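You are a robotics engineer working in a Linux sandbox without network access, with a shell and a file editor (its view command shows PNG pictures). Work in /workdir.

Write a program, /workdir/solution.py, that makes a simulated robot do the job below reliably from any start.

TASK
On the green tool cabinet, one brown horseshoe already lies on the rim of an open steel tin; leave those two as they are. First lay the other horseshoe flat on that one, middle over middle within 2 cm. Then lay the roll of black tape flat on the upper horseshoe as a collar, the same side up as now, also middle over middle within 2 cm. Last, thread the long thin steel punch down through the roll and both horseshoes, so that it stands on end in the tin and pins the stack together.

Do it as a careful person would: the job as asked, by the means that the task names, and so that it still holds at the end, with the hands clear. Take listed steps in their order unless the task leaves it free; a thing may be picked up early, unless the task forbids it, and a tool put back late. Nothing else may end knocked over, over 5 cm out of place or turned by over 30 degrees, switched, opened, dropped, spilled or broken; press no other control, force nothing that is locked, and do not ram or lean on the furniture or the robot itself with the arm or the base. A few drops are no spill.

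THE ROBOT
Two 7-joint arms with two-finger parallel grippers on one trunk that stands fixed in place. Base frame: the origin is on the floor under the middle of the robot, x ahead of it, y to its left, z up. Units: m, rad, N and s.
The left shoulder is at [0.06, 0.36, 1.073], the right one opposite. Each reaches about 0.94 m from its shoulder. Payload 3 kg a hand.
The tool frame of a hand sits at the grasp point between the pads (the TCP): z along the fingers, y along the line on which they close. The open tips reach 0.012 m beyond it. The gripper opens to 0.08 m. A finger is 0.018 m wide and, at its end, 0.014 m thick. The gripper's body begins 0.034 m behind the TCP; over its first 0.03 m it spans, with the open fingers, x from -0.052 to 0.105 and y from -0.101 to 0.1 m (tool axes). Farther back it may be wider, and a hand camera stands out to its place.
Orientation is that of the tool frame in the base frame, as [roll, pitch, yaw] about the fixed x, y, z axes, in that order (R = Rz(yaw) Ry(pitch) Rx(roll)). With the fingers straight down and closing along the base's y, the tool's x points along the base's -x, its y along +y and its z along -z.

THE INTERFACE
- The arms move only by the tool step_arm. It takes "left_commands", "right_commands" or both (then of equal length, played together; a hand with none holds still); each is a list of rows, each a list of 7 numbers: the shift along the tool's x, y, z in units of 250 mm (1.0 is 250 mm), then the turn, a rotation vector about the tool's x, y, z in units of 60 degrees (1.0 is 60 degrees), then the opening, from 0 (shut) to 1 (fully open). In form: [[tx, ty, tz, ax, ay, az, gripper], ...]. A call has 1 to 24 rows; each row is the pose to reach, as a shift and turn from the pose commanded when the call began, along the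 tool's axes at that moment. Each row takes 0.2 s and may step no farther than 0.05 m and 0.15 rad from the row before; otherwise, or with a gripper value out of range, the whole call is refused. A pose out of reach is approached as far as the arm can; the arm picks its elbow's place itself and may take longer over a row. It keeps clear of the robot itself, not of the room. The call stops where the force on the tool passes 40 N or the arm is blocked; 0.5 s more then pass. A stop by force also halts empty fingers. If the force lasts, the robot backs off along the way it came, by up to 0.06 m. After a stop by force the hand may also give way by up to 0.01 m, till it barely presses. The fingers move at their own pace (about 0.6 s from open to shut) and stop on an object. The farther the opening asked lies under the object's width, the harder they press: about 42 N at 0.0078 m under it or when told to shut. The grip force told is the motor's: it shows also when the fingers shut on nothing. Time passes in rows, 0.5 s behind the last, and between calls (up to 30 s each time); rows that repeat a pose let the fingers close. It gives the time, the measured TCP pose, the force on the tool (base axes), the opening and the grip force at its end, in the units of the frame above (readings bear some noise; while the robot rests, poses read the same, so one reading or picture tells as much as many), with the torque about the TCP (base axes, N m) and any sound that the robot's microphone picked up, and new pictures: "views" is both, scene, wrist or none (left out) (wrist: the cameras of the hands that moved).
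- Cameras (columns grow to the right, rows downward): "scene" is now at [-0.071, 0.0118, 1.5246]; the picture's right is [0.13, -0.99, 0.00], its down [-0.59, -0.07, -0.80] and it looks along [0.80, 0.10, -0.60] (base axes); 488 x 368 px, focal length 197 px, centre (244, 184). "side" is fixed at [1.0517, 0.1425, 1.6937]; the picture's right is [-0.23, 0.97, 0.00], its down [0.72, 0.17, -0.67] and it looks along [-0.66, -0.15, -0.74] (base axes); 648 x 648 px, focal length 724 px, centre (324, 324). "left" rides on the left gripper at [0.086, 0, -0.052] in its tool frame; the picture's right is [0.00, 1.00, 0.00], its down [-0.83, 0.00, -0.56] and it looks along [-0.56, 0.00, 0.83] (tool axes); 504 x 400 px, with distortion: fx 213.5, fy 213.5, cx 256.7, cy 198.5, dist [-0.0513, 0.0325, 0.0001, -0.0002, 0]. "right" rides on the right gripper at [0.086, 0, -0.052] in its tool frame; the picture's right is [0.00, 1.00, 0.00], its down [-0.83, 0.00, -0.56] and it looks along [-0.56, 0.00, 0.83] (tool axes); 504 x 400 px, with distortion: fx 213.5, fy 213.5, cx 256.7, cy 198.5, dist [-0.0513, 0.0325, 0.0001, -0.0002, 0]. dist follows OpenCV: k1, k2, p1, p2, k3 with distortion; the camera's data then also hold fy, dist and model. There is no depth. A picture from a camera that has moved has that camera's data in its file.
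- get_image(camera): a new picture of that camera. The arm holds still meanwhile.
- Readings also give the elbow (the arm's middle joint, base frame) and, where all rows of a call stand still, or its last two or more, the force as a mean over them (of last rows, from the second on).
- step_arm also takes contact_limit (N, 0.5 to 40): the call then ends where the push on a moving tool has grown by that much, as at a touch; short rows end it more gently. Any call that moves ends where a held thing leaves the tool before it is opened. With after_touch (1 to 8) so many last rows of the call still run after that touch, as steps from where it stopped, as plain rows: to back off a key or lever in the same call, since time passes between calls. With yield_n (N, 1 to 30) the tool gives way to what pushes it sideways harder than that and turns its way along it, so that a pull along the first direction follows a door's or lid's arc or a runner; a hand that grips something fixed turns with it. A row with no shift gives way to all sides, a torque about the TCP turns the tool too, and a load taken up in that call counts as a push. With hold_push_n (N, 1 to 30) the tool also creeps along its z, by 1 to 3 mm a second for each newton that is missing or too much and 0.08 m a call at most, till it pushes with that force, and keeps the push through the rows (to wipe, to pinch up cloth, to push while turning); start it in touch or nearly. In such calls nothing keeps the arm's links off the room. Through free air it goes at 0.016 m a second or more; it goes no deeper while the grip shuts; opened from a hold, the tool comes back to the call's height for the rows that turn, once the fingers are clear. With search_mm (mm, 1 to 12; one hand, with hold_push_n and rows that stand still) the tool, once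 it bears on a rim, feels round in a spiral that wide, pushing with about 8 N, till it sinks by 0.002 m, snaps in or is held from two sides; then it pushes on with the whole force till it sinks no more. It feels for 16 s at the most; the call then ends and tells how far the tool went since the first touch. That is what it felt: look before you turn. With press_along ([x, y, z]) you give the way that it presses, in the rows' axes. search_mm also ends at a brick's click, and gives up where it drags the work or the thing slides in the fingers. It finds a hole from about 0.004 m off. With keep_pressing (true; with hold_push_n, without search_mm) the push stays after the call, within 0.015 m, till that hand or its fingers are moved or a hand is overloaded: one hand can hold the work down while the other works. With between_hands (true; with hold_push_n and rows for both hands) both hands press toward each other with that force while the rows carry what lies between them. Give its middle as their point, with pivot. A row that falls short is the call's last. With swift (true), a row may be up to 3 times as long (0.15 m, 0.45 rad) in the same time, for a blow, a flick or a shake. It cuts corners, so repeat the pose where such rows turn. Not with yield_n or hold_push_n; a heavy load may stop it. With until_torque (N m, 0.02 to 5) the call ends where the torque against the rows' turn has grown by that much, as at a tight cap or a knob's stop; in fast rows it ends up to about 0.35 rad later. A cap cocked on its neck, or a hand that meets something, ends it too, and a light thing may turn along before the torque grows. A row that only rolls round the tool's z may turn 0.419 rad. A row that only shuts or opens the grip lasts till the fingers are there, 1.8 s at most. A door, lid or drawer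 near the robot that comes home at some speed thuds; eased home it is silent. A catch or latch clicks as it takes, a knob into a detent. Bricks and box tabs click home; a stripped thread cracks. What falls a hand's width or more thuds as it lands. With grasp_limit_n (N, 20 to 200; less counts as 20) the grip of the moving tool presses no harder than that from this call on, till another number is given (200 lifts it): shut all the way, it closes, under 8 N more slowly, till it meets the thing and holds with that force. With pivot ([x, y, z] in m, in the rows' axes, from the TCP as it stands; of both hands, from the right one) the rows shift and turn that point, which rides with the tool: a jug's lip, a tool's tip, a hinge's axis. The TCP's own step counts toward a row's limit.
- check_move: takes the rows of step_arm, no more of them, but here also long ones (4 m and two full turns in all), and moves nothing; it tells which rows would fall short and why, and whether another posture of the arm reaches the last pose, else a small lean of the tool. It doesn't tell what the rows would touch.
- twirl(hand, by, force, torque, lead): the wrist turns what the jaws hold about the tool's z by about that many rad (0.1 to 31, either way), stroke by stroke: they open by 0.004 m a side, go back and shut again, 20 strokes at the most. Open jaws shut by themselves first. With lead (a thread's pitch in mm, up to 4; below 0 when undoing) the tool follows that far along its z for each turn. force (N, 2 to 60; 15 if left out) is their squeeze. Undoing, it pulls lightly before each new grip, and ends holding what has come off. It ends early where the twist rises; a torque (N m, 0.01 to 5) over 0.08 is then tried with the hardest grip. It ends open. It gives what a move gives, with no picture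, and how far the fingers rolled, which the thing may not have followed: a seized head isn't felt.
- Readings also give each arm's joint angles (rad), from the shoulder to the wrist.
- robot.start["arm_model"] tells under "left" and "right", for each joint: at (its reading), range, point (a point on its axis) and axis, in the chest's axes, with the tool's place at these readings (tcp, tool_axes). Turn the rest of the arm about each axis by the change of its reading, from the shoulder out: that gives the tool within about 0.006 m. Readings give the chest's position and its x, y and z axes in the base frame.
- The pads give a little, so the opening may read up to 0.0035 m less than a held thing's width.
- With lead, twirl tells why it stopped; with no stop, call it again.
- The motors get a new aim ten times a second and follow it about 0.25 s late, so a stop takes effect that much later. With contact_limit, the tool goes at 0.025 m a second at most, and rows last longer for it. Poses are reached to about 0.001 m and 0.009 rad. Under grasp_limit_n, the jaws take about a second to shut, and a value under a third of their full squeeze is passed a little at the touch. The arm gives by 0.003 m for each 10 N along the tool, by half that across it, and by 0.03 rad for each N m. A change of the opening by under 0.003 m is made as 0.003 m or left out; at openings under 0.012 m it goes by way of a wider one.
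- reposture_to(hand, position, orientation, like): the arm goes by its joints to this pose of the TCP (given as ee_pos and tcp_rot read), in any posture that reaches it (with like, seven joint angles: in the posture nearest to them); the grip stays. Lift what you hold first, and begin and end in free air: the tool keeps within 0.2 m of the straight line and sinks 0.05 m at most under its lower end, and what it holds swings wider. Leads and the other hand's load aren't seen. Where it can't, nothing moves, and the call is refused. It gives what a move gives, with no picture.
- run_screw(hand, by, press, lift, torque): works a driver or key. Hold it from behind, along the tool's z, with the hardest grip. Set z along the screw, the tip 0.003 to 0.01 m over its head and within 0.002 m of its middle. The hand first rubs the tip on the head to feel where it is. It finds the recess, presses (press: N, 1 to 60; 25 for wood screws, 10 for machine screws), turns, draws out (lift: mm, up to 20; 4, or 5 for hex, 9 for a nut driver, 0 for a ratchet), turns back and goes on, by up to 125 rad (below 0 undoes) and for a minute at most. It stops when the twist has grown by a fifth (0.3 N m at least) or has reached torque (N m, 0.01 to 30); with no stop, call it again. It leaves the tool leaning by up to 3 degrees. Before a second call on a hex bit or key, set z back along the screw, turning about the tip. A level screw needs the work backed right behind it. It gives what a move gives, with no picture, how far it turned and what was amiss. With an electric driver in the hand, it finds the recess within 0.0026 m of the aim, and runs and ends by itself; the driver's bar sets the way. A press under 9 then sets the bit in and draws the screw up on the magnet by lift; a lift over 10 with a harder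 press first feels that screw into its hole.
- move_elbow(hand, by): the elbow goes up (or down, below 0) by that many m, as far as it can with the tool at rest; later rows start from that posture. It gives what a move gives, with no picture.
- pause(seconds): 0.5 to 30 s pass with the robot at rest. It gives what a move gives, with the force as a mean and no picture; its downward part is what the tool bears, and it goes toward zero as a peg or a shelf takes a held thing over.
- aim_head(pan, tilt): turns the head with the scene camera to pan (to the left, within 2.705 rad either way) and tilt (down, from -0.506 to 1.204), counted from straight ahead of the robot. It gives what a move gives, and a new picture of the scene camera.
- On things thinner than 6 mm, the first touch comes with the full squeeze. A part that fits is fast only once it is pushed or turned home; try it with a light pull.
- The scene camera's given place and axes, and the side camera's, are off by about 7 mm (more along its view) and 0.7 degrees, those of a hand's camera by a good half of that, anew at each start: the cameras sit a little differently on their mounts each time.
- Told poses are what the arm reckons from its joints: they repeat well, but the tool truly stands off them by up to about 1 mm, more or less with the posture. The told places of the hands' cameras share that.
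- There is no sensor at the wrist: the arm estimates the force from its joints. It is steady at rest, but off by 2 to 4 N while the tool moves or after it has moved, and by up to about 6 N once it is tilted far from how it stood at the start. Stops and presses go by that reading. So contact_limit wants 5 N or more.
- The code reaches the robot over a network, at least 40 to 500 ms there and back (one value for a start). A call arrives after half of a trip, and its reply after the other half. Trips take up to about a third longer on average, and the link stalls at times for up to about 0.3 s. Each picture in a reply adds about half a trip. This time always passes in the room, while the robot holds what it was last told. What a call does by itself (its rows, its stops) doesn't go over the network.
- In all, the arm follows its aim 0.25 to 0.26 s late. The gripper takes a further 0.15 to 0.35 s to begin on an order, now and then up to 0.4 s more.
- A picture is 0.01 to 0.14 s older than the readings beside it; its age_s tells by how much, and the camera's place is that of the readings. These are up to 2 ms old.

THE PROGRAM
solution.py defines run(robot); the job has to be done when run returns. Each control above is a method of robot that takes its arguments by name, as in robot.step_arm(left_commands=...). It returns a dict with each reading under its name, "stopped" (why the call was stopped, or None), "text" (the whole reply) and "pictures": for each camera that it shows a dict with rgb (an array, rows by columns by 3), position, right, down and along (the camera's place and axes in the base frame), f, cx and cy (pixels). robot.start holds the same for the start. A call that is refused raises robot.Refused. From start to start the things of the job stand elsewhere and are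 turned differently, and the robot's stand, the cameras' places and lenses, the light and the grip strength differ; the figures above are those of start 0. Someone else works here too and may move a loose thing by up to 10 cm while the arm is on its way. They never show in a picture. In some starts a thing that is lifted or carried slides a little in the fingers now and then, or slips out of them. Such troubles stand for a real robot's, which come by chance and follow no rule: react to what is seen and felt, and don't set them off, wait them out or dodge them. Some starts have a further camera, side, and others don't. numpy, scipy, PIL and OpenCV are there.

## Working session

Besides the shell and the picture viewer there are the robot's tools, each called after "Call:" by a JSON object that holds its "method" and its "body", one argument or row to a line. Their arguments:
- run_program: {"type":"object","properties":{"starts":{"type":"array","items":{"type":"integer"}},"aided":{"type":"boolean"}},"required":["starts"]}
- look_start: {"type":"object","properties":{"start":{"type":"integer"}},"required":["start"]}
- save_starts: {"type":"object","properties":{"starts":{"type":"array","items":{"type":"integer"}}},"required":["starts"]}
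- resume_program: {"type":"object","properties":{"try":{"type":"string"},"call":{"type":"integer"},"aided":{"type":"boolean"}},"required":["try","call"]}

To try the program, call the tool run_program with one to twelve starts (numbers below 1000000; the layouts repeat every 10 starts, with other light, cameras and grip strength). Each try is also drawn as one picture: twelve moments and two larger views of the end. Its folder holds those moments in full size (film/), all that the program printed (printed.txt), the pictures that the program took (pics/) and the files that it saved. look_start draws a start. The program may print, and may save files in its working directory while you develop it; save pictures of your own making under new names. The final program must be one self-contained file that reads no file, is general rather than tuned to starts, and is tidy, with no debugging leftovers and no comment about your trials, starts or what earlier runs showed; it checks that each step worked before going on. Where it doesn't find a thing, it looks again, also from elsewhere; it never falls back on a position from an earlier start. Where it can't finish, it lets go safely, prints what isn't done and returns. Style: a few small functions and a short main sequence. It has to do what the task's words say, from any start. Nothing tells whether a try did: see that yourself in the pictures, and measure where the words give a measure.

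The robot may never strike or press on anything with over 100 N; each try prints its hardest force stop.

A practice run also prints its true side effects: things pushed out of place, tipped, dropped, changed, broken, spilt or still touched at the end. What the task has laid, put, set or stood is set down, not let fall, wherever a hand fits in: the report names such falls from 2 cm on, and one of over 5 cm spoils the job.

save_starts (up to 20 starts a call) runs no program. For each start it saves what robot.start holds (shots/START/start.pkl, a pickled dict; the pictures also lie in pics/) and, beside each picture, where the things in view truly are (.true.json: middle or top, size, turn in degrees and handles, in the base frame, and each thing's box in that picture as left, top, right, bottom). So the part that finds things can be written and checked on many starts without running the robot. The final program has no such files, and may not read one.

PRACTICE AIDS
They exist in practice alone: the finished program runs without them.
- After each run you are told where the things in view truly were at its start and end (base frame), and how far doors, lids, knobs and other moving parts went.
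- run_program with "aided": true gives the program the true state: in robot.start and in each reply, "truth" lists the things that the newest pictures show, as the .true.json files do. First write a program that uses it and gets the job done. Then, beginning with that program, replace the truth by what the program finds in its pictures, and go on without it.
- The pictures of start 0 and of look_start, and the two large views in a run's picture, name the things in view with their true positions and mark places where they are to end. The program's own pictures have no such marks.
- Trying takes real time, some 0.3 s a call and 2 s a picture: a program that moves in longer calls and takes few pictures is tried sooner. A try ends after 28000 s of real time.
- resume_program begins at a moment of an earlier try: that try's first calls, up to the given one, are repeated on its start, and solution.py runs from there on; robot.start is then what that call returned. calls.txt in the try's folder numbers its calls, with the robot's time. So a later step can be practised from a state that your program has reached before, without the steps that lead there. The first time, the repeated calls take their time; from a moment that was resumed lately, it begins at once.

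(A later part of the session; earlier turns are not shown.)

```bash
cd /workdir && cat main.py
```

```text
"""Stack a horseshoe and a roll of tape on the horseshoe on the tin, and pin the stack with the punch."""
from collections import namedtuple

import cv2
import numpy as np
from scipy.spatial.transform import Rotation

inv, norm, rad = np.linalg.inv, np.linalg.norm, np.radians
AHEAD, LEFT, UP = np.eye(3)
RANDOM = np.random.default_rng(0)
ATTEMPTS = 8

# Sizes in m. A ring's frame lies in the middle of its top; a shoe's toe and the punch's tip are toward +x.
SHOE_OUTER, SHOE_INNER, SHOE_HEEL = np.array([0.0635, 0.059, 1]), np.array([0.0445, 0.042, 1]), rad(144)
CORE_INNER, CORE_OUTER, ROLL_OUTER = 0.038, 0.0412, 0.0575
SHOE_HEIGHT, ROLL_HEIGHT, TIN_HEIGHT, TIN_FLOOR = 0.008, 0.048, 0.06, 0.004
PUNCH_X, PUNCH_R = [-0.095, -0.088, 0.021, 0.095], [0.0055, 0.008, 0.008, 0.0023]
TRAY_HALF, LIP = np.array([0.222, 0.332]), 0.01
OPEN, AJAR = 0.08, 0.044


class Trouble(Exception):
    """A step did not go as planned."""


def require(condition, otherwise):
    if not condition:
        raise Trouble(otherwise)


# ---------------------------------------------------------------- geometry

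def pose(position=(0, 0, 0), roll=0.0, pitch=0.0, yaw=0.0):
    frame = np.eye(4)
    frame[:3, :3] = Rotation.from_euler("xyz", [roll, pitch, yaw]).as_matrix()
    frame[:3, 3] = position
    return frame


def poses(steps):
    """Frames for rows of a shift and a rotation vector."""
    frames = np.tile(np.eye(4), (len(steps), 1, 1))
    frames[:, :3, :3] = Rotation.from_rotvec(steps[:, 3:]).as_matrix()
    frames[:, :3, 3] = steps[:, :3]
    return frames


def carry(frame, points):
    return np.asarray(points) @ frame[:3, :3].T + frame[:3, 3]


def raised(frame, by):
    return pose(by * UP) @ frame


def apart(a, b):
    return norm(a[:3, 3] - b[:3, 3])


def turned(a, b):
    return Rotation.from_matrix(a[:3, :3].T @ b[:3, :3]).magnitude()


def unit(v):
    return v / norm(v, axis=-1, keepdims=True)


def wrap(angle):
    return (angle + np.pi) % (2 * np.pi) - np.pi


def heading(v):
    return np.arctan2(v[1], v[0])


def level(angle):
    return np.stack([np.cos(angle), np.sin(angle), 0 * angle], axis=-1)


def lattice(xs, ys, zs):
    return np.stack(np.meshgrid(xs, ys, zs), axis=-1).reshape(-1, 3)


def strewn(frame, half, count):
    """Frames with any yaw, strewn over a box round the given one."""
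    return frame @ poses(RANDOM.uniform(-1, 1, (count, 6)) * [*half, 0, 0, np.pi])


def jitter(frames, spread, about=None):
    steps = poses(RANDOM.normal(0, spread, (len(frames), 6)))
    return frames @ steps if about is None else about @ steps @ inv(about) @ frames


# ---------------------------------------------------------------- models of the things: edge points and their outward sides

def outline(points, outward, height, eye):
    """The outline of a flat part: walls that face the eye show their lower edge."""
    points, outward = np.vstack(points), np.vstack(outward)
    return points - np.outer(((eye - points) * outward).sum(1) > 0, height * UP), outward


def shoe_edges(eye, height=0.007):
    arc = level(np.linspace(-0.98, 0.98, 36) * SHOE_HEEL)
    points, outward = [arc * SHOE_OUTER, arc * SHOE_INNER], [unit(arc / SHOE_OUTER), -unit(arc / SHOE_INNER)]
    for side in (-1, 1):
        points.append(level(side * SHOE_HEEL) * np.linspace(SHOE_INNER, SHOE_OUTER, 6)[1:-1])
        outward.append([level(side * (SHOE_HEEL + np.pi / 2))] * 4)
    return outline(points, outward, height, eye)


def core_edges(eye):
    circle = level(rad(np.arange(0, 360, 10.0)))
    return np.r_[circle * CORE_OUTER, circle * CORE_INNER], np.r_[circle, -circle]


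def tray_edges(eye):
    points, outward = [], []
    for side in level(rad([0, 90, 180, 270])):
        points.append((side + np.outer(np.linspace(-0.95, 0.95, 16), np.cross(UP, side))) * [*TRAY_HALF, 0] + LIP * UP)
        outward.append([-side] * 16)
    return outline(points, outward, LIP / 2, eye)


def punch_edges(eye):
    """The ends and the visible corners of the eight-sided punch, each with the way down from its top."""
    x = np.linspace(-0.088, 0.093, 24)
    points, outward = [[[-0.094, 0, 0.004], [0.095, 0, 0.001]] * 3], [[-AHEAD, AHEAD] * 3]
    toward = unit(eye * [0, 1, 1])
    for corner in np.roll(level(rad(np.arange(22.5, 360, 45))), 1, axis=1):
        if corner @ toward > np.cos(rad(112.5) - 0.008 / norm(eye[1:])):
            points.append(np.outer(x, AHEAD) + np.outer(np.interp(x, PUNCH_X, PUNCH_R), corner))
            outward.append([np.sign(corner[1]) * np.cross(toward, AHEAD)] * len(x))
    return np.vstack(points), np.vstack(outward)


# tint: the mix of log colours that falls outward across an edge; shade: the weight of a step in brightness either way;
# coarse: the first width of the edges; spread: the reach of a fit (shift, turn); height: of the frame over its support.
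Model = namedtuple("Model", "name edges tint shade coarse spread height")
SHOE = Model("horseshoe", shoe_edges, (7, -5.6, -1.4), 0, 0.006, np.array([0.004, 0.004, 0, 0, 0, 0.3]), SHOE_HEIGHT)
ROLL = Model("roll", core_edges, (3, 5, -5), 0, 0.004, np.array([0.004, 0.004, 0, 0, 0, 0]), ROLL_HEIGHT)
PUNCH = Model("punch", punch_edges, (1.6, 1.6, 1.6), 0, 0.002, np.array([0.01, 0.003, 0, 0, 0, 0.03]), 0.008)
TRAY = Model("cabinet's top", tray_edges, (-7, 8, 0.5), 0, 0.006, np.array([0.008, 0.008, 0, 0, 0, 0.02]), 0)
SHOE_PAIR = SHOE._replace(edges=lambda eye: shoe_edges(eye, 0.015))
RAISED_PUNCH = PUNCH._replace(tint=(0, 0, 0), shade=1.5)
BLUE = (-0.5, -0.5, 1)


# ---------------------------------------------------------------- vision

class View:
    """A picture of a hand's camera, with the hand itself masked out."""

    def __init__(self, picture, correction, tool, width):
        told = pose(picture["position"])
        told[:3, :3] = np.c_[picture["right"], picture["down"], picture["along"]]
        self.frame, self.lens = told @ correction, picture
        self.colour = np.log(np.float32(picture["rgb"]) + 10)
        self.hidden = np.zeros(self.colour.shape[:2], np.uint8)
        self.hide(carry(tool, lattice([-0.03, 0.024], [-0.1, 0, 0.1], [-0.04, -0.05])))
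        pad = lattice([-0.009, 0.009], [0.002, 0.013], [0.011, -0.012])
        link = np.r_[lattice([-0.009, 0.009], [0.008, 0.013], [-0.003]), lattice([-0.009, 0.012], [0.014, 0.028], [-0.036])]
        for part in (pad, link):
            for side in (-1, 1):
                self.hide(carry(tool, (part + width / 2 * LEFT) * [1, side, 1]))

    def pixels(self, local):
        lens = self.lens
        k1, k2 = np.float32(lens.get("dist", [0, 0])[:2])
        depth = np.maximum(local[..., 2], 1e-3)
        x, y = local[..., 0] / depth, local[..., 1] / depth
        r2 = np.minimum(x * x + y * y, 2)
        scale = 1 + r2 * (k1 + r2 * k2)
        return np.float32(lens["cx"] + lens["f"] * scale * x), np.float32(lens["cy"] + lens.get("fy", lens["f"]) * scale * y)

    def hide(self, points):
        spots = np.stack(self.pixels(carry(inv(self.frame), points)), axis=-1)
        cv2.fillConvexPoly(self.hidden, cv2.convexHull(np.int32(spots.round())), 1)

    def eye(self, frame):
        return carry(inv(frame), self.frame[:3, 3])

    def sampler(self, tints, blur):
        """A function that reads mixes of the log colours at points in the camera's frame; NaN where hidden."""
        layer = cv2.GaussianBlur(self.colour @ np.float32(tints).T, (0, 0), blur)
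        layer[self.hidden > 0] = np.nan
        return lambda local: cv2.remap(layer, *self.pixels(local), cv2.INTER_LINEAR, borderValue=[np.nan] * 2)

    def contrasts(self, model, eye, gap):
        """A function that gives, for frames of the model, the contrast across each of its edge points."""
        points, outward = model.edges(eye)
        pixel = norm(eye) / self.lens["f"]
        gap = max(gap, pixel)
        sample = self.sampler([model.tint, [model.shade] * 3], 0.6 * gap / pixel)
        probes = np.float32(np.r_[points - gap * outward, points + gap * outward])

        def across(frames):
            local = np.float32(inv(self.frame) @ frames)
            inside, outside = np.split(sample((local[:, :3, :3] @ probes.T + local[:, :3, 3:]).transpose(0, 2, 1)), 2, axis=1)
            return (inside - outside)[..., 0] + abs(inside - outside)[..., 1]
        return across

    def scorer(self, model, eye, gap):
        across = self.contrasts(model, eye, gap)
        return lambda frames: np.nan_to_num(np.tanh(across(frames))).mean(1)

    def shows(self, model, frame):
        """The share of the model's edge points that the picture bears out; a few may be hidden."""
        contrast = self.contrasts(model, self.eye(frame), 0.001)(frame[None])
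        return (contrast > 0.2).sum() / max(np.isfinite(contrast).sum(), 0.75 * contrast.size)


def merit(views, model, frame):
    return np.mean([view.scorer(model, view.eye(frame), 0.0005)(frame[None])[0] for view in views])


def optimise(views, model, placed, spread, rounds=6):
    """Cross-entropy search, from coarse edges to fine ones, for the step with which placed(view, steps) suits the views."""
    best, cover = np.zeros(len(spread)), np.diag(spread ** 2)
    for gap in (model.coarse, model.coarse / 2.5, 0.0005):
        scores = [view.scorer(model, view.eye(placed(view, best[None])[0]), gap) for view in views]
        for _ in range(rounds):
            trials = RANDOM.multivariate_normal(best, cover, 50 * len(spread))
            worth = np.mean([score(placed(view, trials)) for score, view in zip(scores, views)], axis=0)
            worth -= 0.002 * ((trials / (spread + 1e-6)) ** 2).sum(1)
            elite = trials[np.argsort(worth)[-len(trials) // 10:]]
            cover = 0.3 * cover + 0.7 * (elite - best).T @ (elite - best) / len(elite)
            best = elite.mean(0)
    return best * (spread > 0)


def fit(views, model, frame, spread=None, about=None):
    """The best match near a frame, which is shifted and turned in its own axes or in those of `about`."""
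    about = frame if about is None else about

    def placed(view, steps):
        return about @ poses(steps) @ inv(about) @ frame
    return placed(None, optimise(views, model, placed, model.spread if spread is None else spread)[None])[0]


def search(views, model, frames, spread, about=None):
    """The best match of a model, starting from many guessed frames."""
    eyes = [UP * norm(view.eye(frames[0])) if about is None else view.eye(frames[0]) for view in views]
    scores = [view.scorer(model, eye, model.coarse) for view, eye in zip(views, eyes)]
    for scatter in (2, 1.2, 0.6, 0):
        parts = np.array_split(frames, len(frames) // 3000 + 1)
        worth = np.concatenate([sum(score(part) for score in scores) for part in parts])
        frames = jitter(np.repeat(frames[np.argsort(-worth)[:300]], 15, axis=0), scatter * spread, about)
    found = []
    while len(frames) and len(found) < 6:
        found += [fit(views, model, frames[0] @ pose(yaw=yaw), spread, about) for yaw in ([0, np.pi] if about is None else [0])]
        frames = frames[abs(frames - frames[0]).max((1, 2)) > 0.03]
    return max(found, key=lambda frame: merit(views, model, frame))


def confirmed(views, model, frame, least=0.75):
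    return frame if max(view.shows(model, frame) for view in views) > least else None


def hand_eye(views, shoe):
    """The frame of a shoe and the error of the camera's mount that suit all views of it."""
    def placed(view, steps):
        return view.frame @ inv(poses(steps[:, 6:])) @ inv(view.frame) @ shoe @ poses(steps[:, :6])
    step = optimise(views, SHOE, placed, np.array([0.006] * 3 + [0, 0, 0.1] + [0.006] * 3 + [0.01] * 3), rounds=12)
    require(min(view.shows(SHOE, placed(view, step[None])[0]) for view in views) > 0.6, "the views of the horseshoe disagree")
    shift, correction = poses(step.reshape(2, 6))
    return shoe @ shift, correction


# ---------------------------------------------------------------- arms

class Arm:
    def __init__(self, robot, side):
        self.robot, self.side, self.sign = robot, side, 1 if side == "left" else -1
        self.reply, self.opening, self.correction = robot.start, OPEN, np.eye(4)
        self.shoulder = np.add(robot.start["chest position"], [0.06, 0.36 * self.sign, 0])
        self.mount = inv(self.tool) @ self.look().frame
        self.trail = []

    @property
    def tool(self):
        return pose(self.reply[self.side + "_ee_pos"], *self.reply[self.side + "_tcp_rot"])

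    @property
    def holds(self):
        return self.opening == 0 and self.reply[self.side + "_width"] > 0.008

    def look(self):
        self.reply = self.robot.get_image(camera=self.side)
        return View(self.reply["pictures"][self.side], self.correction, self.tool, self.reply[self.side + "_width"])

    def coordinates(self, tool):
        """Position and angles, the yaw counted so that a straight path keeps the last joint within its range."""
        roll, pitch, yaw = Rotation.from_matrix(tool[:3, :3]).as_euler("xyz")
        middle = np.pi + heading(tool[:3, 3] - self.shoulder) - self.sign * np.pi / 4
        return np.r_[tool[:3, 3], roll % (2 * np.pi), pitch, middle + wrap(yaw - middle)]

    def path(self, start, goals, step, turn):
        frames = []
        for a, b in zip(map(self.coordinates, [start, *goals]), map(self.coordinates, goals)):
            count = int(max(norm(b[:3] - a[:3]) / step, abs(b[3:] - a[3:]).sum() / turn)) + 1
            frames += [pose(c[:3], *c[3:]) for c in np.linspace(a, b, count + 1)[1:]]
        return frames

    def commands(self, start, frames, openings=None):
        steps = inv(start) @ np.array(frames)
        openings = np.broadcast_to(self.opening if openings is None else openings, len(frames))
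        rows = np.c_[steps[:, :3, 3] / 0.25, Rotation.from_matrix(steps[:, :3, :3]).as_rotvec() / rad(60), openings / OPEN]
        return {self.side + "_commands": rows.tolist()}

    def strain(self, tool):
        """Zero well within the arm's reach and the wrist's range, one at their ends."""
        along = tool[:3, 2]
        back = self.shoulder - tool[:3, 3] + 0.207 * along
        side = unit(back - along * (along @ back))
        twist = self.sign * np.arctan2(side @ tool[:3, 1], side @ tool[:3, 0])
        return max((norm(back - 0.088 * side) - 0.62) / 0.095, (abs(wrap(twist + np.pi / 4)) - 2.0) / 0.75, 0)

    def reaches(self, *goals):
        reply = self.robot.check_move(**self.commands(self.tool, self.path(self.tool, goals, 1, 1.6)))
        return "would fall short" not in reply["text"]

    def run(self, goals, step, **options):
        """Go through the goals until the end or a stop."""
        start = self.tool
        frames = self.path(start, goals, step, 0.13)
        for first in range(0, len(frames), 24):
            part = frames[first:first + 24]
            self.reply = self.robot.step_arm(**self.commands(start, part), **options)
            start = part[-1]
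            require(self.opening > 0 or self.holds, "it slipped out of the fingers")
< truncated lines 332-479 >
...  arm.correction, views, target = np.eye(4), [], shoe[:3, 3]
    for distance, swing, slope, roll, beyond in ((0.3, 0, 45, 0, 0), (0.2, 0, 40, 60, 0), (0.2, 0, 40, -60, 0), (0.18, 20, 55, 0, 0.07)):
        along = level(heading(target - arm.shoulder) + rad(swing)) * np.sin(rad(slope)) - UP * np.cos(rad(slope))
        arm.move(arm.facing(target - distance * along, target + beyond * UP, rad(roll)), step=0.04)
        views.append(arm.look())
    shoe, arm.correction = hand_eye(views, shoe)
    bench.watch(arm, bench.middle)
    return shoe


def get_bearings(bench):
    """Find the shoe on the tin, which is the higher one, and from it the cabinet's top."""
    bench.survey()
    shoes = []
    for _ in range(2):
        frames = strewn(pose(bench.middle + 0.05 * UP), [0.3, 0.45, 0.12], 200000)
        shoes.append(search(bench.views, SHOE, frames, SHOE.spread + [0, 0, 0.005, 0, 0, 0]))
        require(confirmed(bench.views, SHOE, shoes[-1], 0.6) is not None, "two horseshoes are not to be seen")
        for view in bench.views:
            view.hide(carry(shoes[-1], 0.07 * level(rad(np.arange(0, 360, 20.0)))))
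    lower, upper = sorted(shoes, key=lambda frame: frame[2, 3])
    require(upper[2, 3] - lower[2, 3] > TIN_HEIGHT / 2, "no horseshoe lies on the tin")
    first, second = (calibrate(bench, arm, upper) for arm in bench.arms)
    base = pose((first[:3, 3] + second[:3, 3]) / 2 - 0.0015 * UP, yaw=heading(second[:3, 0]))
    table = pose(base[:3, 3] - (TIN_HEIGHT + SHOE_HEIGHT) * UP)
    bench.survey()
    bench.tray = search(bench.views, TRAY, strewn(table, [*TRAY_HALF, 0], 200000), TRAY.spread)
    require(confirmed(bench.views, TRAY, bench.tray, 0.35) is not None, "the cabinet's rim is not to be seen")
    bench.middle, bench.stack = bench.tray[:3, 3], [base]
    bench.find_measure()
    return True


# ---------------------------------------------------------------- picking up and holding

def choose(bench, plans):
    """The cheapest plan that its arm can carry out; later attempts try other ones."""
    plans = sorted(plans, key=lambda plan: plan[0] + 0.5 * bench.attempt * RANDOM.random())
    for _, arm, grip, waypoints in plans[:40]:
        bench.make_room(arm)
        if arm.reaches(raised(grip, bench.safe - grip[2, 3]), grip, *waypoints[::len(waypoints) // 4 + 1], waypoints[-1]):
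            return arm, grip, waypoints
    raise Trouble("no hand can get at it")


def pick(bench, arm, model, grip):
    """Approach a thing, following it by eye, and shut the fingers on it. Returns its frame in the tool's."""
    frame = bench.loose[model.name]
    held = inv(grip) @ frame
    arm.opening = AJAR
    for rise in (max(bench.safe - grip[2, 3], 0.09), 0.045 if model is ROLL else 0.03):
        arm.travel(raised(frame @ inv(held), rise), bench.safe if arm.tool[2, 3] > bench.safe + 0.05 else 0)
        view = arm.look()
        seen = confirmed([view], model, fit([view], model, frame), 0.45 if model is PUNCH else 0.65)
        require(seen is not None and apart(seen, frame) < 0.015, "it has moved")
        frame = seen
    grip = frame @ inv(held)
    arm.lower(grip, 0.003)
    arm.grip(0, 0)
    require(arm.holds and arm.reply[arm.side + "_width"] < 0.026, "the fingers did not get hold of it")
    arm.trail = [arm.tool]
    return inv(arm.tool) @ frame


def ring_in_hand(arm, model, held):
    """Where a ring sits in the fingers now; `held` unless the picture shows that it slid."""
    view, tool = arm.look(), arm.tool
    model = model._replace(shade=0.7 if model is SHOE else 0, coarse=model.coarse / 2)
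    spread = np.array([0.005, 0.0015, 0.005, 0.07, 0.2, 0.05])
    frame = tool @ held
    near = fit([view], model, frame, spread / 8, tool)
    seen = search([view], model, jitter(np.tile(frame, (20000, 1, 1)), spread, tool), spread / 5, tool)
    slid = apart(seen, frame) > 0.004 or turned(seen, frame) > rad(4)
    better = merit([view], model, seen) > 1.1 * merit([view], model, near) and view.shows(model, seen) > 0.5
    return inv(tool) @ seen if slid and better else held


def put_back(arm):
    """Carry what is held back along its way, and set it down where it lay."""
    first, *later = arm.trail
    arm.move(*(raised(frame, 0.012) for frame in [arm.tool, *later[::-1]] if frame[2, 3] > first[2, 3] + 0.01), raised(first, 0.02), step=0.02)
    arm.run([raised(first, -0.005)], 0.002, contact_limit=6)


def let_go(bench):
    """After trouble, set down what is held and lift the hands clear."""
    for arm in bench.arms:
        try:
            if arm.holds:
                put_back(arm)
        except Trouble:
            if arm.holds:
                arm.run([raised(arm.tool, -0.2)], 0.004, contact_limit=6)
        if arm.opening == 0:
            arm.grip(AJAR, AJAR)


# ---------------------------------------------------------------- the horseshoe and the roll

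def ring_grips(model):
    """Grips on a ring's wall from above, in its frame, each with a cost: a shoe hangs best from its toe."""
    for angle in rad(np.arange(-120, 121, 10) if model is SHOE else np.arange(0, 360, 10)):
        if model is SHOE:
            wall = (SHOE_OUTER + SHOE_INNER) / 2
            point, across, cost = level(angle) * wall + 0.0055 * UP, heading(level(angle) / wall), abs(angle) / 4
        else:
            point, across, cost = level(angle) * (CORE_INNER + ROLL_OUTER) / 2 - 0.016 * UP, angle, 0
        for side in (-1, 1):
            yield pose(point, np.pi, 0, across + side * np.pi / 2), cost


def ring_plans(bench, model, goal):
    """Ways to grip a ring and lay it at a goal: cost, arm, grip and the tool's frame at the goal."""
    turns = rad(np.arange(-90, 91, 10) if model is SHOE else np.arange(-180, 180, 15))
    goals = [(goal @ pose(yaw=turn), (turn / 2) ** 2 if model is SHOE else 0) for turn in turns]
    for local, cost in ring_grips(model):
        grip = bench.loose[model.name] @ local
        room = bench.room(carry(grip, hand_points(AJAR)), without=model.name)
        for arm in bench.arms:
            strain = arm.strain(raised(grip, 0.06))
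            if room > 0.001 and strain < 1:
                places = [(4 * arm.strain(raised(frame @ local, 0.04)) ** 2 + extra, frame @ local) for frame, extra in goals]
                extra, place = min(places, key=lambda option: option[0] + 0.1 * turned(grip, option[1]))
                swing = abs(arm.coordinates(grip)[5] - arm.coordinates(place)[5])
                extra += 4 * strain ** 2 + 100 * max(0.015 - room, 0) + 0.1 * swing + 2 * norm(grip[:3, 3] - arm.shoulder)
                yield cost + extra, arm, grip, [place]


def lay(bench, model):
    """Lay a ring flat on the stack, middle over middle."""
    require(bench.loose[model.name] is not None, "it is not to be seen")
    arm, grip, (place,) = choose(bench, ring_plans(bench, model, raised(bench.stack[-1], model.height)))
    goal = place @ inv(grip) @ bench.loose[model.name]
    held = pick(bench, arm, model, grip)
    arm.move(raised(arm.tool, max(place[2, 3] - grip[2, 3], 0) + 0.025), step=0.015)
    held = ring_in_hand(arm, model, held)
    arm.move(raised(goal @ inv(held), 0.025), step=0.02)
    held = ring_in_hand(arm, model, held)
    arm.move(raised(goal @ inv(held), 0.02), step=0.01)
    arm.lower(goal @ inv(held), 0.01, beyond=0.008)
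    arm.grip(0.04, 0.04)
    arm.move(raised(arm.tool, 0.05), step=0.015)


def centred(frame, below):
    return frame is not None and norm(frame[:2, 3] - below[:2, 3]) < 0.013


def shoe_step(bench):
    """Check the stack, and lay the shoe on it unless it lies there. Returns whether it does."""
    bench.survey()
    base, pair = bench.find_on_stack(SHOE, 0), bench.find_on_stack(SHOE_PAIR, SHOE_HEIGHT)
    require(base is not None or pair is not None, "the horseshoe on the tin is not to be seen")
    stacked = pair is not None and (base is None or merit(bench.views, SHOE_PAIR, pair) > merit(bench.views, SHOE, base))
    if not stacked:
        bench.stack = [base]
    bench.find_loose(SHOE, ROLL, PUNCH)
    if stacked and bench.loose[SHOE.name] is None:
        if centred(pair, bench.stack[0]):
            bench.stack.append(pair)
            return True
        bench.loose[SHOE.name] = pair
    lay(bench, SHOE)
    return False


def roll_step(bench):
    """Check the stack, and lay the roll on it unless it lies there. Returns whether it does."""
    bench.survey()
    roll = bench.find_on_stack(ROLL, SHOE_HEIGHT + ROLL_HEIGHT)
    if centred(roll, bench.stack[1]):
        bench.stack.append(roll)
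        bench.note(ROLL, None)
        return True
    if roll is None:
        pair = bench.find_on_stack(SHOE_PAIR, SHOE_HEIGHT)
        require(pair is not None, "the horseshoes are not to be seen")
        bench.stack = [raised(pair, -SHOE_HEIGHT), pair]
        bench.find_loose(ROLL, PUNCH)
    else:
        bench.note(ROLL, roll)
    lay(bench, ROLL)
    return False


# ---------------------------------------------------------------- the punch

PUNCH_GRIP = pose([-0.06, 0, 0.0085], np.pi, rad(-35))
TO_TIP = pose([PUNCH_X[-1], 0, 0])


def bearing(arm, point):
    """The yaw of the punch as it is tipped upright: the fingers then point a little inward of the arm's reach."""
    return np.pi + heading(point - arm.shoulder) - arm.sign * rad(35)


def raising(arm, punch, spot):
    """Frames of the punch as it is raised like a pole: its tip keeps low, so that its weight cannot swing it in the fingers."""
    tip = carry(punch, PUNCH_X[-1] * AHEAD)
    first = arm.coordinates(punch @ PUNCH_GRIP)[5]
    frames = []
    for share in np.linspace(0, 1, 13)[1:]:
        point = tip + (spot - tip) * share * [1, 1, 0] + 0.02 * share ** 3 * UP
        yaw = first + (bearing(arm, spot) - first) * share ** 2
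        frames.append(pose(point, 0, share * np.pi / 2, yaw) @ inv(TO_TIP))
    return frames


def punch_plans(bench):
    """Ways to grip the punch and raise it at a free spot that the other hand sees."""
    punch, stack = bench.loose[PUNCH.name], bench.stack[-1][:3, 3]
    grip, tip = punch @ PUNCH_GRIP, carry(punch, PUNCH_X[-1] * AHEAD)
    shaft = lattice(np.linspace(-0.095, 0.095, 9), [-0.008, 0.008], [0])
    require(bench.room(carry(grip, hand_points(AJAR)), without=PUNCH.name) > 0.001, "there is no room for the fingers")
    for arm in bench.arms:
        eye = bench.vantage(bench.other(arm))
        for spot in tip + lattice(np.linspace(-0.15, 0.15, 9), np.linspace(-0.15, 0.15, 9), [0]):
            frames = raising(arm, punch, spot)
            tools = [frame @ PUNCH_GRIP for frame in frames]
            points = [carry(tool, hand_points(0.016)) for tool in tools] + [carry(frame, shaft) for frame in frames[2:]]
            room = bench.room(np.vstack(points), without=PUNCH.name)
            strain = max(arm.strain(tool) for tool in [grip, *tools[2::3]])
            in_line = abs(level(heading(spot - eye) + np.pi / 2) @ (stack - eye))
            if room > 0 and strain < 1 and bench.inside(spot) > 0.04:
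                cost = 100 * max(0.025 - room, 0) + 4 * strain ** 2 + 3 * norm(spot - tip) + 2 * norm(spot - arm.shoulder)
                yield cost + 10 * max(0.13 - bench.inside(spot), 0) + 20 * max(0.09 - in_line, 0), arm, grip, tools


def punch_in_hand(bench, arm, held, swing):
    """Where the punch sits in the fingers, as the other hand sees it from the side; `held` if that is unclear."""
    frame = arm.tool @ held
    view = bench.watch(bench.other(arm), frame[:3, 3] + 0.04 * UP)
    spread = np.array([0.003, 0.001, 0.003, 0.003, swing, 0.003])
    frames = jitter(np.tile(frame, (8000, 1, 1)), spread, arm.tool)
    seen = search([view], RAISED_PUNCH, frames, np.array([0.0015, 0.0005, 0.0015, 0.002, 0.02, 0.002]), arm.tool)
    return inv(arm.tool) @ seen if view.shows(RAISED_PUNCH, seen) > 0.55 else held


def thread(bench):
    """Stand the punch in the tin, off the middle, and ease it against the roll's nearer wall, where it leans least."""
    require(bench.loose[PUNCH.name] is not None, "it is not to be seen")
    arm, grip, tools = choose(bench, punch_plans(bench))
    upright = tools[-1] @ inv(PUNCH_GRIP)
    held = pick(bench, arm, PUNCH, grip)
    arm.move(*(frame @ inv(held) for frame in raising(arm, arm.tool @ held, carry(upright @ TO_TIP, [0, 0, 0]))), step=0.02)
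    held = punch_in_hand(bench, arm, held, 0.3)
    roll = bench.stack[-1][:3, 3]
    floor = pose([*roll[:2], bench.tray[2, 3] + TIN_FLOOR], yaw=bearing(arm, roll))
    goal = floor @ pose(-0.014 * arm.sign * LEFT, arm.sign * rad(4)) @ pose(pitch=np.pi / 2) @ inv(TO_TIP)
    rise = roll[2] - floor[2, 3] + 0.025
    arm.move(raised(upright, goal[2, 3] + rise - upright[2, 3]) @ inv(held), raised(goal, rise) @ inv(held), step=0.02)
    held = punch_in_hand(bench, arm, held, 0.05)
    arm.move(raised(goal, rise) @ inv(held), step=0.01)
    arm.lower(goal @ inv(held), 0.012, beyond=0.015)
    arm.grip(*np.arange(0.016, 0.062, 0.003))
    arm.move(raised(arm.tool @ pose(-0.07 * UP), 0.025), step=0.015)


def standing_punch(bench):
    """The punch as it stands in the tin and sticks out of the roll, or None."""
    roll = bench.stack[-1][:3, 3]
    bench.hide([Post(roll, CORE_INNER)])
    tips, necks = (radius * np.sqrt(RANDOM.random((40000, 1))) * level(RANDOM.uniform(0, 2 * np.pi, 40000)) for radius in (0.04, 0.032))
    depth = roll[2] - bench.tray[2, 3] - TIN_FLOOR
    lean = np.cross(UP, unit(necks - tips + depth * UP))
    frames = poses(np.c_[roll + tips - depth * UP, lean]) @ pose(pitch=np.pi / 2) @ inv(TO_TIP)
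    return frames


def punch_step(bench):
    """Check the stack, and thread the punch unless it stands there. Returns whether it does."""
    bench.survey()
    roll = bench.find_on_stack(ROLL, SHOE_HEIGHT + ROLL_HEIGHT)
    require(roll is not None, "the roll is not to be seen")
    bench.stack[-1] = roll
    bench.find_loose(PUNCH)
    if bench.loose[PUNCH.name] is None:
        return True
    thread(bench)
    bench.posts["standing"] = [Post(roll[:3, 3] + 0.075 * UP, 0.06)]
    return False


# ---------------------------------------------------------------- the job

def persist(bench, step, robot):
    """Repeat a step until its own check passes. Returns what stands in its way, or None."""
    trouble = "it did not stay"
    for bench.attempt in range(ATTEMPTS):
        try:
            if step(bench):
                return None
        except (Trouble, robot.Refused) as error:
            trouble = str(error)
            let_go(bench)
    return trouble


def run(robot):
    bench = Bench(robot)
    steps = {"find the tin": get_bearings, "lay the horseshoe": shoe_step, "lay the roll": roll_step, "thread the punch": punch_step}
    for number, step in enumerate(steps.values()):
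        trouble = persist(bench, step, robot)
        if trouble:
            print(f"Not done: {', '.join(list(steps)[number:])} ({trouble}).")
            return
    print("Done: the horseshoes and the roll are stacked, and the punch stands in the tin.")
```

```bash
cd /workdir && cat debug.py && cat tools.py && cat tv.py && cat brief.sh && ls runs
```

```text
# ================= development logging only
import json as _json, time as _time, sys as _sys, traceback as _tb
_LOG = open('log.txt', 'w', buffering=1); _META = open('meta.jsonl', 'w', buffering=1)
_T = {'truth': [], 'last': {}, 'bench': None}
def _log(*a): print(*a, file=_LOG)
def _v(F): return None if F is None else np.r_[F[:3, 3] * 1000, np.degrees(Rotation.from_matrix(F[:3, :3]).as_euler('xyz'))].round(1).tolist()
def _callers():
    f = _sys._getframe(2); out = []
    while f and len(out) < 8:
        if not f.f_code.co_name.startswith(('_', '<')): out.append(f.f_code.co_name)
        f = f.f_back
    return '<'.join(o for o in out if o not in ('run', 'persist'))[:60]
class _Spy:
    def __init__(s, robot): s.robot = robot; s.start = robot.start; s.Refused = robot.Refused; s.n = 0
    def __getattr__(s, name):
        def _call(**kw):
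            s.n += 1
            try: r = getattr(s.robot, name)(**kw)
            except Exception as e:
                _log(s.n, name, 'REFUSED', str(e)[:300]); raise
            h = kw.get('camera') or kw.get('hand') or ('left' if 'left_commands' in kw else 'right')
            who = _callers()
            if name == 'check_move': _log(s.n, h[0], 'check', r['text'][:200].replace('\n', ' ')); return r
            if h + '_ee_pos' not in r: _log(s.n, name, 'keys', list(r)); return r
            _log(s.n, h[0], who, r['clock'], r[h + '_ee_pos'], r[h + '_tcp_rot'], 'F', r[h + '_wrist_force'], 'w', r[h + '_width'], 'q', r[h + '_joint angles'], ('STOP ' + r['stopped'][:120]) if r['stopped'] else '')
            extra = [l for l in r['text'].split('\n') if not l.startswith(('left_', 'right_', 'clock', 'chest', 'head', 'stopped'))]
            if extra and name != 'get_image': _log('      EXTRA', extra)
            if name == 'get_image':
                b = _T['bench']
                _META.write(_json.dumps(dict(n=s.n, side=h, tag=who, truth=r.get('truth', []), width=r[h + '_width'],
                    tools={k: pose(r[k + '_ee_pos'], *r[k + '_tcp_rot']).tolist() for k in ('left', 'right')},
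                    cal={a.side: a.correction.tolist() for a in b.arms} if b else None)) + '\n')
            for x in r.get('truth', []):
                if 'size' not in x or 'drawer' in x['name']: continue
                v = np.r_[x['centre'], x['yaw'] / 1000, x['tilt'] / 1000]; L = _T['last'].setdefault(x['name'], [])
                if not any(np.abs(o - v).max() <= .0015 for o in (L[-1:] + [o for o in L[:2] if x['name'] == 'horseshoe'])):
                    tool = pose(r[h + '_ee_pos'], *r[h + '_tcp_rot'])
                    _log('        T', x['name'], x['centre'], x['yaw'], x['tilt'], ('inhand %s' % (carry(inv(tool), x['centre']) * 1000).round(1)) if .008 < r[h + '_width'] < .027 else ''); L.append(v)
            return r
        return _call
def _wrap(name, show):
    old = globals()[name]
    def _new(*a, **k):
        t = _time.process_time(); r = old(*a, **k); _log('   *', name, show(r, *a, **k), 'cpu %.1f' % (_time.process_time() - t)); return r
    globals()[name] = _new
_wrap('confirmed', lambda r, views, model, frame, least=.75: (model.name, 'yes' if r is not None else 'NO', _v(frame), [round(float(v.shows(model, frame)), 2) for v in views], round(float(merit(views, model, frame)), 3)))
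_wrap('hand_eye', lambda r, *a: (_v(r[0]), _v(r[1])))
_wrap('ring_in_hand', lambda r, arm, model, held: (_v(r), 'same' if r is held else 'SLID from %s' % _v(held)))
_wrap('punch_in_hand', lambda r, bench, arm, held, *a: (_v(r), 'theta %.1f' % np.degrees(np.arctan2(r[2, 0], r[0, 0])), 'UNCLEAR' if r is held else ''))
_wrap('choose', lambda r, *a: (r[0].side, _v(r[1]), _v(r[2][-1])))
_old_let_go = let_go
def let_go(bench, *a):
    _log('TROUBLE', _sys.exc_info()[1], [f.name for f in _tb.extract_tb(_sys.exc_info()[2])][1:]); return _old_let_go(bench, *a)
_old_init = Bench.__init__
def _init(s, robot): _old_init(s, robot); _T['bench'] = s
Bench.__init__ = _init
_old_run = run
def run(robot): _old_run(_Spy(robot))
import pickle, json, glob, numpy as np, cv2
from PIL import Image
def load(s):
    return pickle.load(open(f'shots/{s}/start.pkl','rb'))
def truth(s):
    best=[]
    for f in glob.glob(f'shots/{s}/pics/*.true.json'):
        for t in json.load(open(f))['things']:
            if not any(b['name']==t['name'] and b['centre']==t['centre'] for b in best): best.append(t)
    return best
import os
from PIL import ImageDraw
def sheet(run, names, out='pics/sheet.png', cols=3, size=(504,400)):
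    n=len(names); rows=(n+cols-1)//cols
    W=Image.new('RGB',(size[0]*cols,size[1]*rows))
    for i,nm in enumerate(names):
        f=nm if nm.endswith('.png') else f'{run}/pics/{nm}.png'
        m=Image.open(f).convert('RGB'); m.thumbnail(size); ImageDraw.Draw(m).text((3,3),nm[-30:],fill=(255,255,0))
        W.paste(m,(i%cols*size[0],i//cols*size[1]))
    W.save(out)
def pic(run,name):
    d=json.load(open(f'{run}/pics/{name}.json')); d={k:(np.array(v) if isinstance(v,list) else v) for k,v in d.items()}
    d['rgb']=np.array(Image.open(f'{run}/pics/{name}.png').convert('RGB')); return d
def project(p,P):
    d=np.asarray(P)-p['position']; z=np.maximum(d@p['along'],1e-3); x=d@p['right']/z; y=d@p['down']/z
    k=p.get('dist',np.zeros(5)); r2=np.minimum(x*x+y*y,4); g=1+k[0]*r2+k[1]*r2*r2
    return np.stack([p['cx']+p['f']*x*g,p['cy']+p.get('fy',p['f'])*y*g],-1)
def rect(p,c,yaw,half,res):
    a=np.arange(-half,half,res); X,Y=np.meshgrid(a,-a); cs,sn=np.cos(yaw),np.sin(yaw)
    P=np.stack([c[0]+cs*X-sn*Y,c[1]+sn*X+cs*Y,X*0+c[2]],-1); uv=project(p,P).astype(np.float32)
    return cv2.remap(p['rgb'],uv[...,0],uv[...,1],cv2.INTER_CUBIC)
def looks(run):
    L=[l.split() for l in open(run+'/printed.txt') if ' LOOK ' in l]
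    F=sorted(os.path.basename(f)[:-4] for f in glob.glob(run+'/pics/*.png') if not os.path.basename(f).startswith('000'))
    return [(l[0]+' '+' '.join(w for w in l[2:4] if not w[0].isdigit()),f) for l,f in zip(L,F)]
def meta(run):
    M=[json.loads(l) for l in open(run+'/meta.jsonl')]
    F=sorted(os.path.basename(f)[:-4] for f in glob.glob(run+'/pics/*.png') if not os.path.basename(f).startswith('000'))
    for m,f in zip(M,F): m['name']=f
    return M[:len(F)]
from tools import *
from vision import *
import vision, time
np.set_printoptions(precision=4,suppress=True,linewidth=170)
RUNS=sorted(glob.glob('runs/005_start*'),key=lambda r:int(r.split('start')[1]))
CAL=pickle.load(open('cal.pkl','rb'))
def shoe_frame(t): return pose(np.array(t['centre'])+.004*UP,yaw=rad(t['yaw']+90))@pose([-.0065,0,0])
def things(m,name): return sorted([t for t in m['truth'] if t['name']==name],key=lambda t:t['centre'][2])
def vec(F): return np.r_[F[:3,3]*1000,np.degrees(Rotation.from_matrix(F[:3,:3]).as_rotvec())].round(1)
def mview(r,m,cal=True): return View(pic(r,m['name']),CAL[r,m['side']] if cal else np.eye(4),np.array(m['tools'][m['side']]),m['width'])
def sview(S,h): return View(S['pictures'][h],np.eye(4),pose(S[h+'_ee_pos'],*S[h+'_tcp_rot']),S[h+'_width'])
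def draw(view,model,frame,scale=2,col=(0,255,0),im=None,txt=''):
    if im is None:
        im=view.lens['rgb'].copy(); im[view.hidden>0,2]//=2
        im=cv2.resize(im,None,fx=scale,fy=scale,interpolation=cv2.INTER_CUBIC)
    if model:
        P,_=model.edges(view.eye(frame)); u,v=view.pixels(carry(inv(view.frame)@frame,P))
        for a,b in zip(u,v):
            if abs(a)<2000 and abs(b)<2000: cv2.circle(im,(int((a+.5)*scale),int((b+.5)*scale)),1,col,-1)
    cv2.putText(im,txt,(3,14),0,.45,(255,255,0)); return im
def grid(ims,cols,out='pics/sheet.png'):
    h,w=ims[0].shape[:2]; W=np.zeros((h*((len(ims)+cols-1)//cols),w*cols,3),np.uint8)
    for i,m in enumerate(ims): W[i//cols*h:i//cols*h+h,i%cols*w:i%cols*w+w]=m
    Image.fromarray(W).save(out)
#!/bin/bash
# brief.sh run pattern-from
awk -v p="$2" '$0~p{f=1} f' $1/log.txt | grep -v "LOOK\|park\|check" | sed -E 's/ \[[-0-9., ]*\] \[[-0-9., ]*\] F \[[-0-9., ]*\]//; s/ q \[[-0-9., ]*\]//; s/ +/ /g; s/stopped in row ([0-9]+) \([a-z]* hand\): (.{22}).*/STOP\1 \2/' | cut -c1-80 | tr '\n' '|' | sed 's/| T / >/g; s/| EXTRA/ /g' | tr '|' '\n'
002_start0
003_start0
004_start0
004_start1
004_start2
004_start3
004_start4
004_start5
004_start6
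004_start7
004_start8
004_start9
005_start1
005_start10
005_start12
005_start13
005_start14
005_start5
005_start6
005_start7
005_start8
005_start9
006_start20
006_start21
```

```bash
cd /workdir && sed -n 318,482p main.py
```

```text
    def reaches(self, *goals):
        reply = self.robot.check_move(**self.commands(self.tool, self.path(self.tool, goals, 1, 1.6)))
        return "would fall short" not in reply["text"]

    def run(self, goals, step, **options):
        """Go through the goals until the end or a stop."""
        start = self.tool
        frames = self.path(start, goals, step, 0.13)
        for first in range(0, len(frames), 24):
            part = frames[first:first + 24]
            self.reply = self.robot.step_arm(**self.commands(start, part), **options)
            start = part[-1]
            require(self.opening > 0 or self.holds, "it slipped out of the fingers")
            if self.reply["stopped"]:
                return
            require(apart(self.tool, start) < 0.008 and turned(self.tool, start) < 0.06, "the arm fell short")

    def move(self, *goals, step=0.03):
        self.run(goals, step)
        require(not self.reply["stopped"], "the arm was stopped")
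        self.trail += goals

    def lower(self, goal, margin, beyond=0.0):
        """Go down to a goal, and on by `beyond`, until the first touch, which must not come before the margin."""
        self.run([raised(goal, margin)], 0.005, contact_limit=8)
        require(not self.reply["stopped"], "something is in the way")
        self.run([raised(goal, -beyond)], 0.001, contact_limit=5)
        require(self.reply["stopped"] or not beyond, "there is nothing to set it on")

    def grip(self, *openings):
        self.opening = openings[-1]
        self.reply = self.robot.step_arm(**self.commands(self.tool, [self.tool] * len(openings), openings))

    def travel(self, goal, height):
        """Go to a goal, keeping at or over a height until the hand is over it."""
        start, end = (raised(frame, max(height - frame[2, 3], 0)) for frame in (self.tool, goal))
        self.move(start, end, goal, step=0.04)

    def facing(self, eye, target, roll=0.0):
        """The tool's frame that puts the camera at `eye`, aimed at a target."""
        along = unit(target - eye)
        right = unit(np.cross(UP, along))
        camera = pose(eye)
        camera[:3, :3] = np.c_[right, np.cross(along, right), along]
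        return camera @ pose(yaw=roll) @ inv(self.mount)


def hand_points(opening):
    """Points on the fingers, the gripper's body, its camera and the wrist, in the tool's frame."""
    half = opening / 2
    return np.r_[lattice([-0.009, 0.009], [-half - 0.014, -half, half, half + 0.014], [0.012]),
                 lattice([-0.009, 0.009], [-half - 0.026, half + 0.026], [-0.015]),
                 lattice([-0.032, 0, 0.032], np.linspace(-0.102, 0.102, 9), [-0.034, -0.07]),
                 lattice(np.linspace(-0.052, 0.105, 7), [-0.025, 0.025], [-0.034, -0.07]),
                 lattice([-0.05, 0.05], [-0.05, 0.05], [-0.11, -0.16, -0.21])]


# ---------------------------------------------------------------- what is known of the cabinet's top

Post = namedtuple("Post", "top radius")


class Bench:
    def __init__(self, robot):
        self.arms = [Arm(robot, "left"), Arm(robot, "right")]
        self.middle = np.array([0.65, 0.0, 0.95])
        self.tray = self.measure = None
        self.stack, self.loose, self.posts, self.views = [], {}, {}, []
        self.attempt = 0

    @property
    def safe(self):
        """A height at which a hand clears everything."""
        return max((post.top[2] for posts in self.posts.values() for post in posts), default=1.15) + 0.05

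    def other(self, arm):
        return self.arms[arm is self.arms[0]]

    def vantage(self, arm):
        return np.array([0.4, 0.24 * arm.sign, self.middle[2] + 0.37])

    def watch(self, arm, target, aside=(0, 0, 0)):
        arm.opening = OPEN
        arm.travel(arm.facing(self.vantage(arm) + aside, target), self.safe)
        return arm.look()

    def make_room(self, arm):
        """Move the other arm out of this one's way."""
        idle = self.other(arm)
        idle.travel(idle.facing(self.vantage(idle) + [-0.02, 0.18 * idle.sign, 0.04], self.middle + 0.1 * AHEAD), self.safe)

    def survey(self):
        """Look over the top with both hands; on later attempts from other places."""
        aside = min(self.attempt, 1) * RANDOM.uniform([0, -0.03, -0.04], [0.12, 0.05, 0.04])
        self.views = [self.watch(arm, self.middle + [0.14, 0.13 * arm.sign, 0], aside * [1, arm.sign, 1]) for arm in self.arms]

    def hide(self, posts):
        for top, radius in posts:
            rim = top + (radius + 0.004) * level(rad(np.arange(0, 360, 20.0)))
            for view in self.views:
                view.hide(np.r_[rim, rim - (top[2] - self.tray[2, 3]) * UP])

    def hide_lip(self):
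        corners = level(rad(np.arange(45, 406, 90.0))) * np.sqrt(2) * [*(TRAY_HALF + LIP / 2), 0]
        points = np.vstack([np.linspace(a, b, 5) for a, b in zip(corners, corners[1:])])
        block = lattice([-0.005, 0.005], [-0.005, 0.005], [-0.002, LIP + 0.002])
        for view in self.views:
                view.hide(carry(self.tray, np.r_[a + block, b + block]))

    def inside(self, points):
        """How far points lie within the lip."""
        return (TRAY_HALF - abs(carry(inv(self.tray), points)[..., :2])).min(-1)

    def room(self, points, without=None):
        """The least distance of points from the lip and from the things."""
        gaps = [np.maximum(abs(self.inside(points) + LIP / 2) - LIP / 2, points[:, 2] - self.tray[2, 3] - LIP)]
        for top, radius in (post for name, posts in self.posts.items() if name != without for post in posts):
            gaps.append(np.maximum(norm(points[:, :2] - top[:2], axis=1) - radius, points[:, 2] - top[2]))
        return np.min(gaps)

    def note(self, model, frame):
        self.loose[model.name] = frame
        if frame is None:
            self.posts.pop(model.name, None)
            return
        if model is PUNCH:
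            self.posts[model.name] = [Post(carry(frame, [x, 0, 0.008]), 0.01) for x in np.linspace(-0.088, 0.088, 13)]
        else:
            self.posts[model.name] = [Post(frame[:3, 3], SHOE_OUTER[0] if model is SHOE else ROLL_OUTER)]
        self.hide(self.posts[model.name])

    def find_on_stack(self, model, height):
        """A ring that lies level at a height over the lowest shoe, wherever the tin stands now."""
        frames = strewn(raised(self.stack[0], height), [0.11, 0.11, 0], 15000)
        return confirmed(self.views, model, search(self.views, model, frames, model.spread))

    def find_loose(self, *models):
        """Find the things that still lie on the top."""
        self.posts["stack"] = [Post(frame[:3, 3], SHOE_OUTER[0]) for frame in self.stack]
        self.hide(self.posts["stack"] + self.posts["measure"])
        for model in models:
            if model is PUNCH:
                self.hide_lip()
            frames = strewn(raised(self.tray, model.height), [*TRAY_HALF, 0], 250000 if model is PUNCH else 50000)
            frames = frames[self.inside(frames[:, :3, 3]) > (0.005 if model is PUNCH else 0.05)]
            frame = search(self.views, model, frames, model.spread)
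            self.note(model, confirmed(self.views, model, frame, 0.5 if model is PUNCH else 0.75))

    def find_measure(self):
        """The tape measure is the one blue thing on the top."""
        points = carry(self.tray, lattice(*(np.arange(-half, half, 0.005) for half in TRAY_HALF), [0.035]))
        blues = [view.sampler([BLUE, BLUE], 3)(carry(inv(view.frame), points)[None])[0, :, 0] for view in self.views]
        blue = np.nan_to_num(blues).mean(0)
        self.posts["measure"] = [Post(points[blue.argmax()] + [0.016, 0, 0.035], 0.045)] if blue.max() > 0.2 else []


def calibrate(bench, arm, shoe):
    """Look at the shoe on the tin from four sides, to find it and the error of the hand's camera."""
    bench.make_room(arm)
    arm.correction, views, target = np.eye(4), [], shoe[:3, 3]
    for distance, swing, slope, roll, beyond in ((0.3, 0, 45, 0, 0), (0.2, 0, 40, 60, 0), (0.2, 0, 40, -60, 0), (0.18, 20, 55, 0, 0.07)):
        along = level(heading(target - arm.shoulder) + rad(swing)) * np.sin(rad(slope)) - UP * np.cos(rad(slope))
        arm.move(arm.facing(target - distance * along, target + beyond * UP, rad(roll)), step=0.04)
        views.append(arm.look())
```

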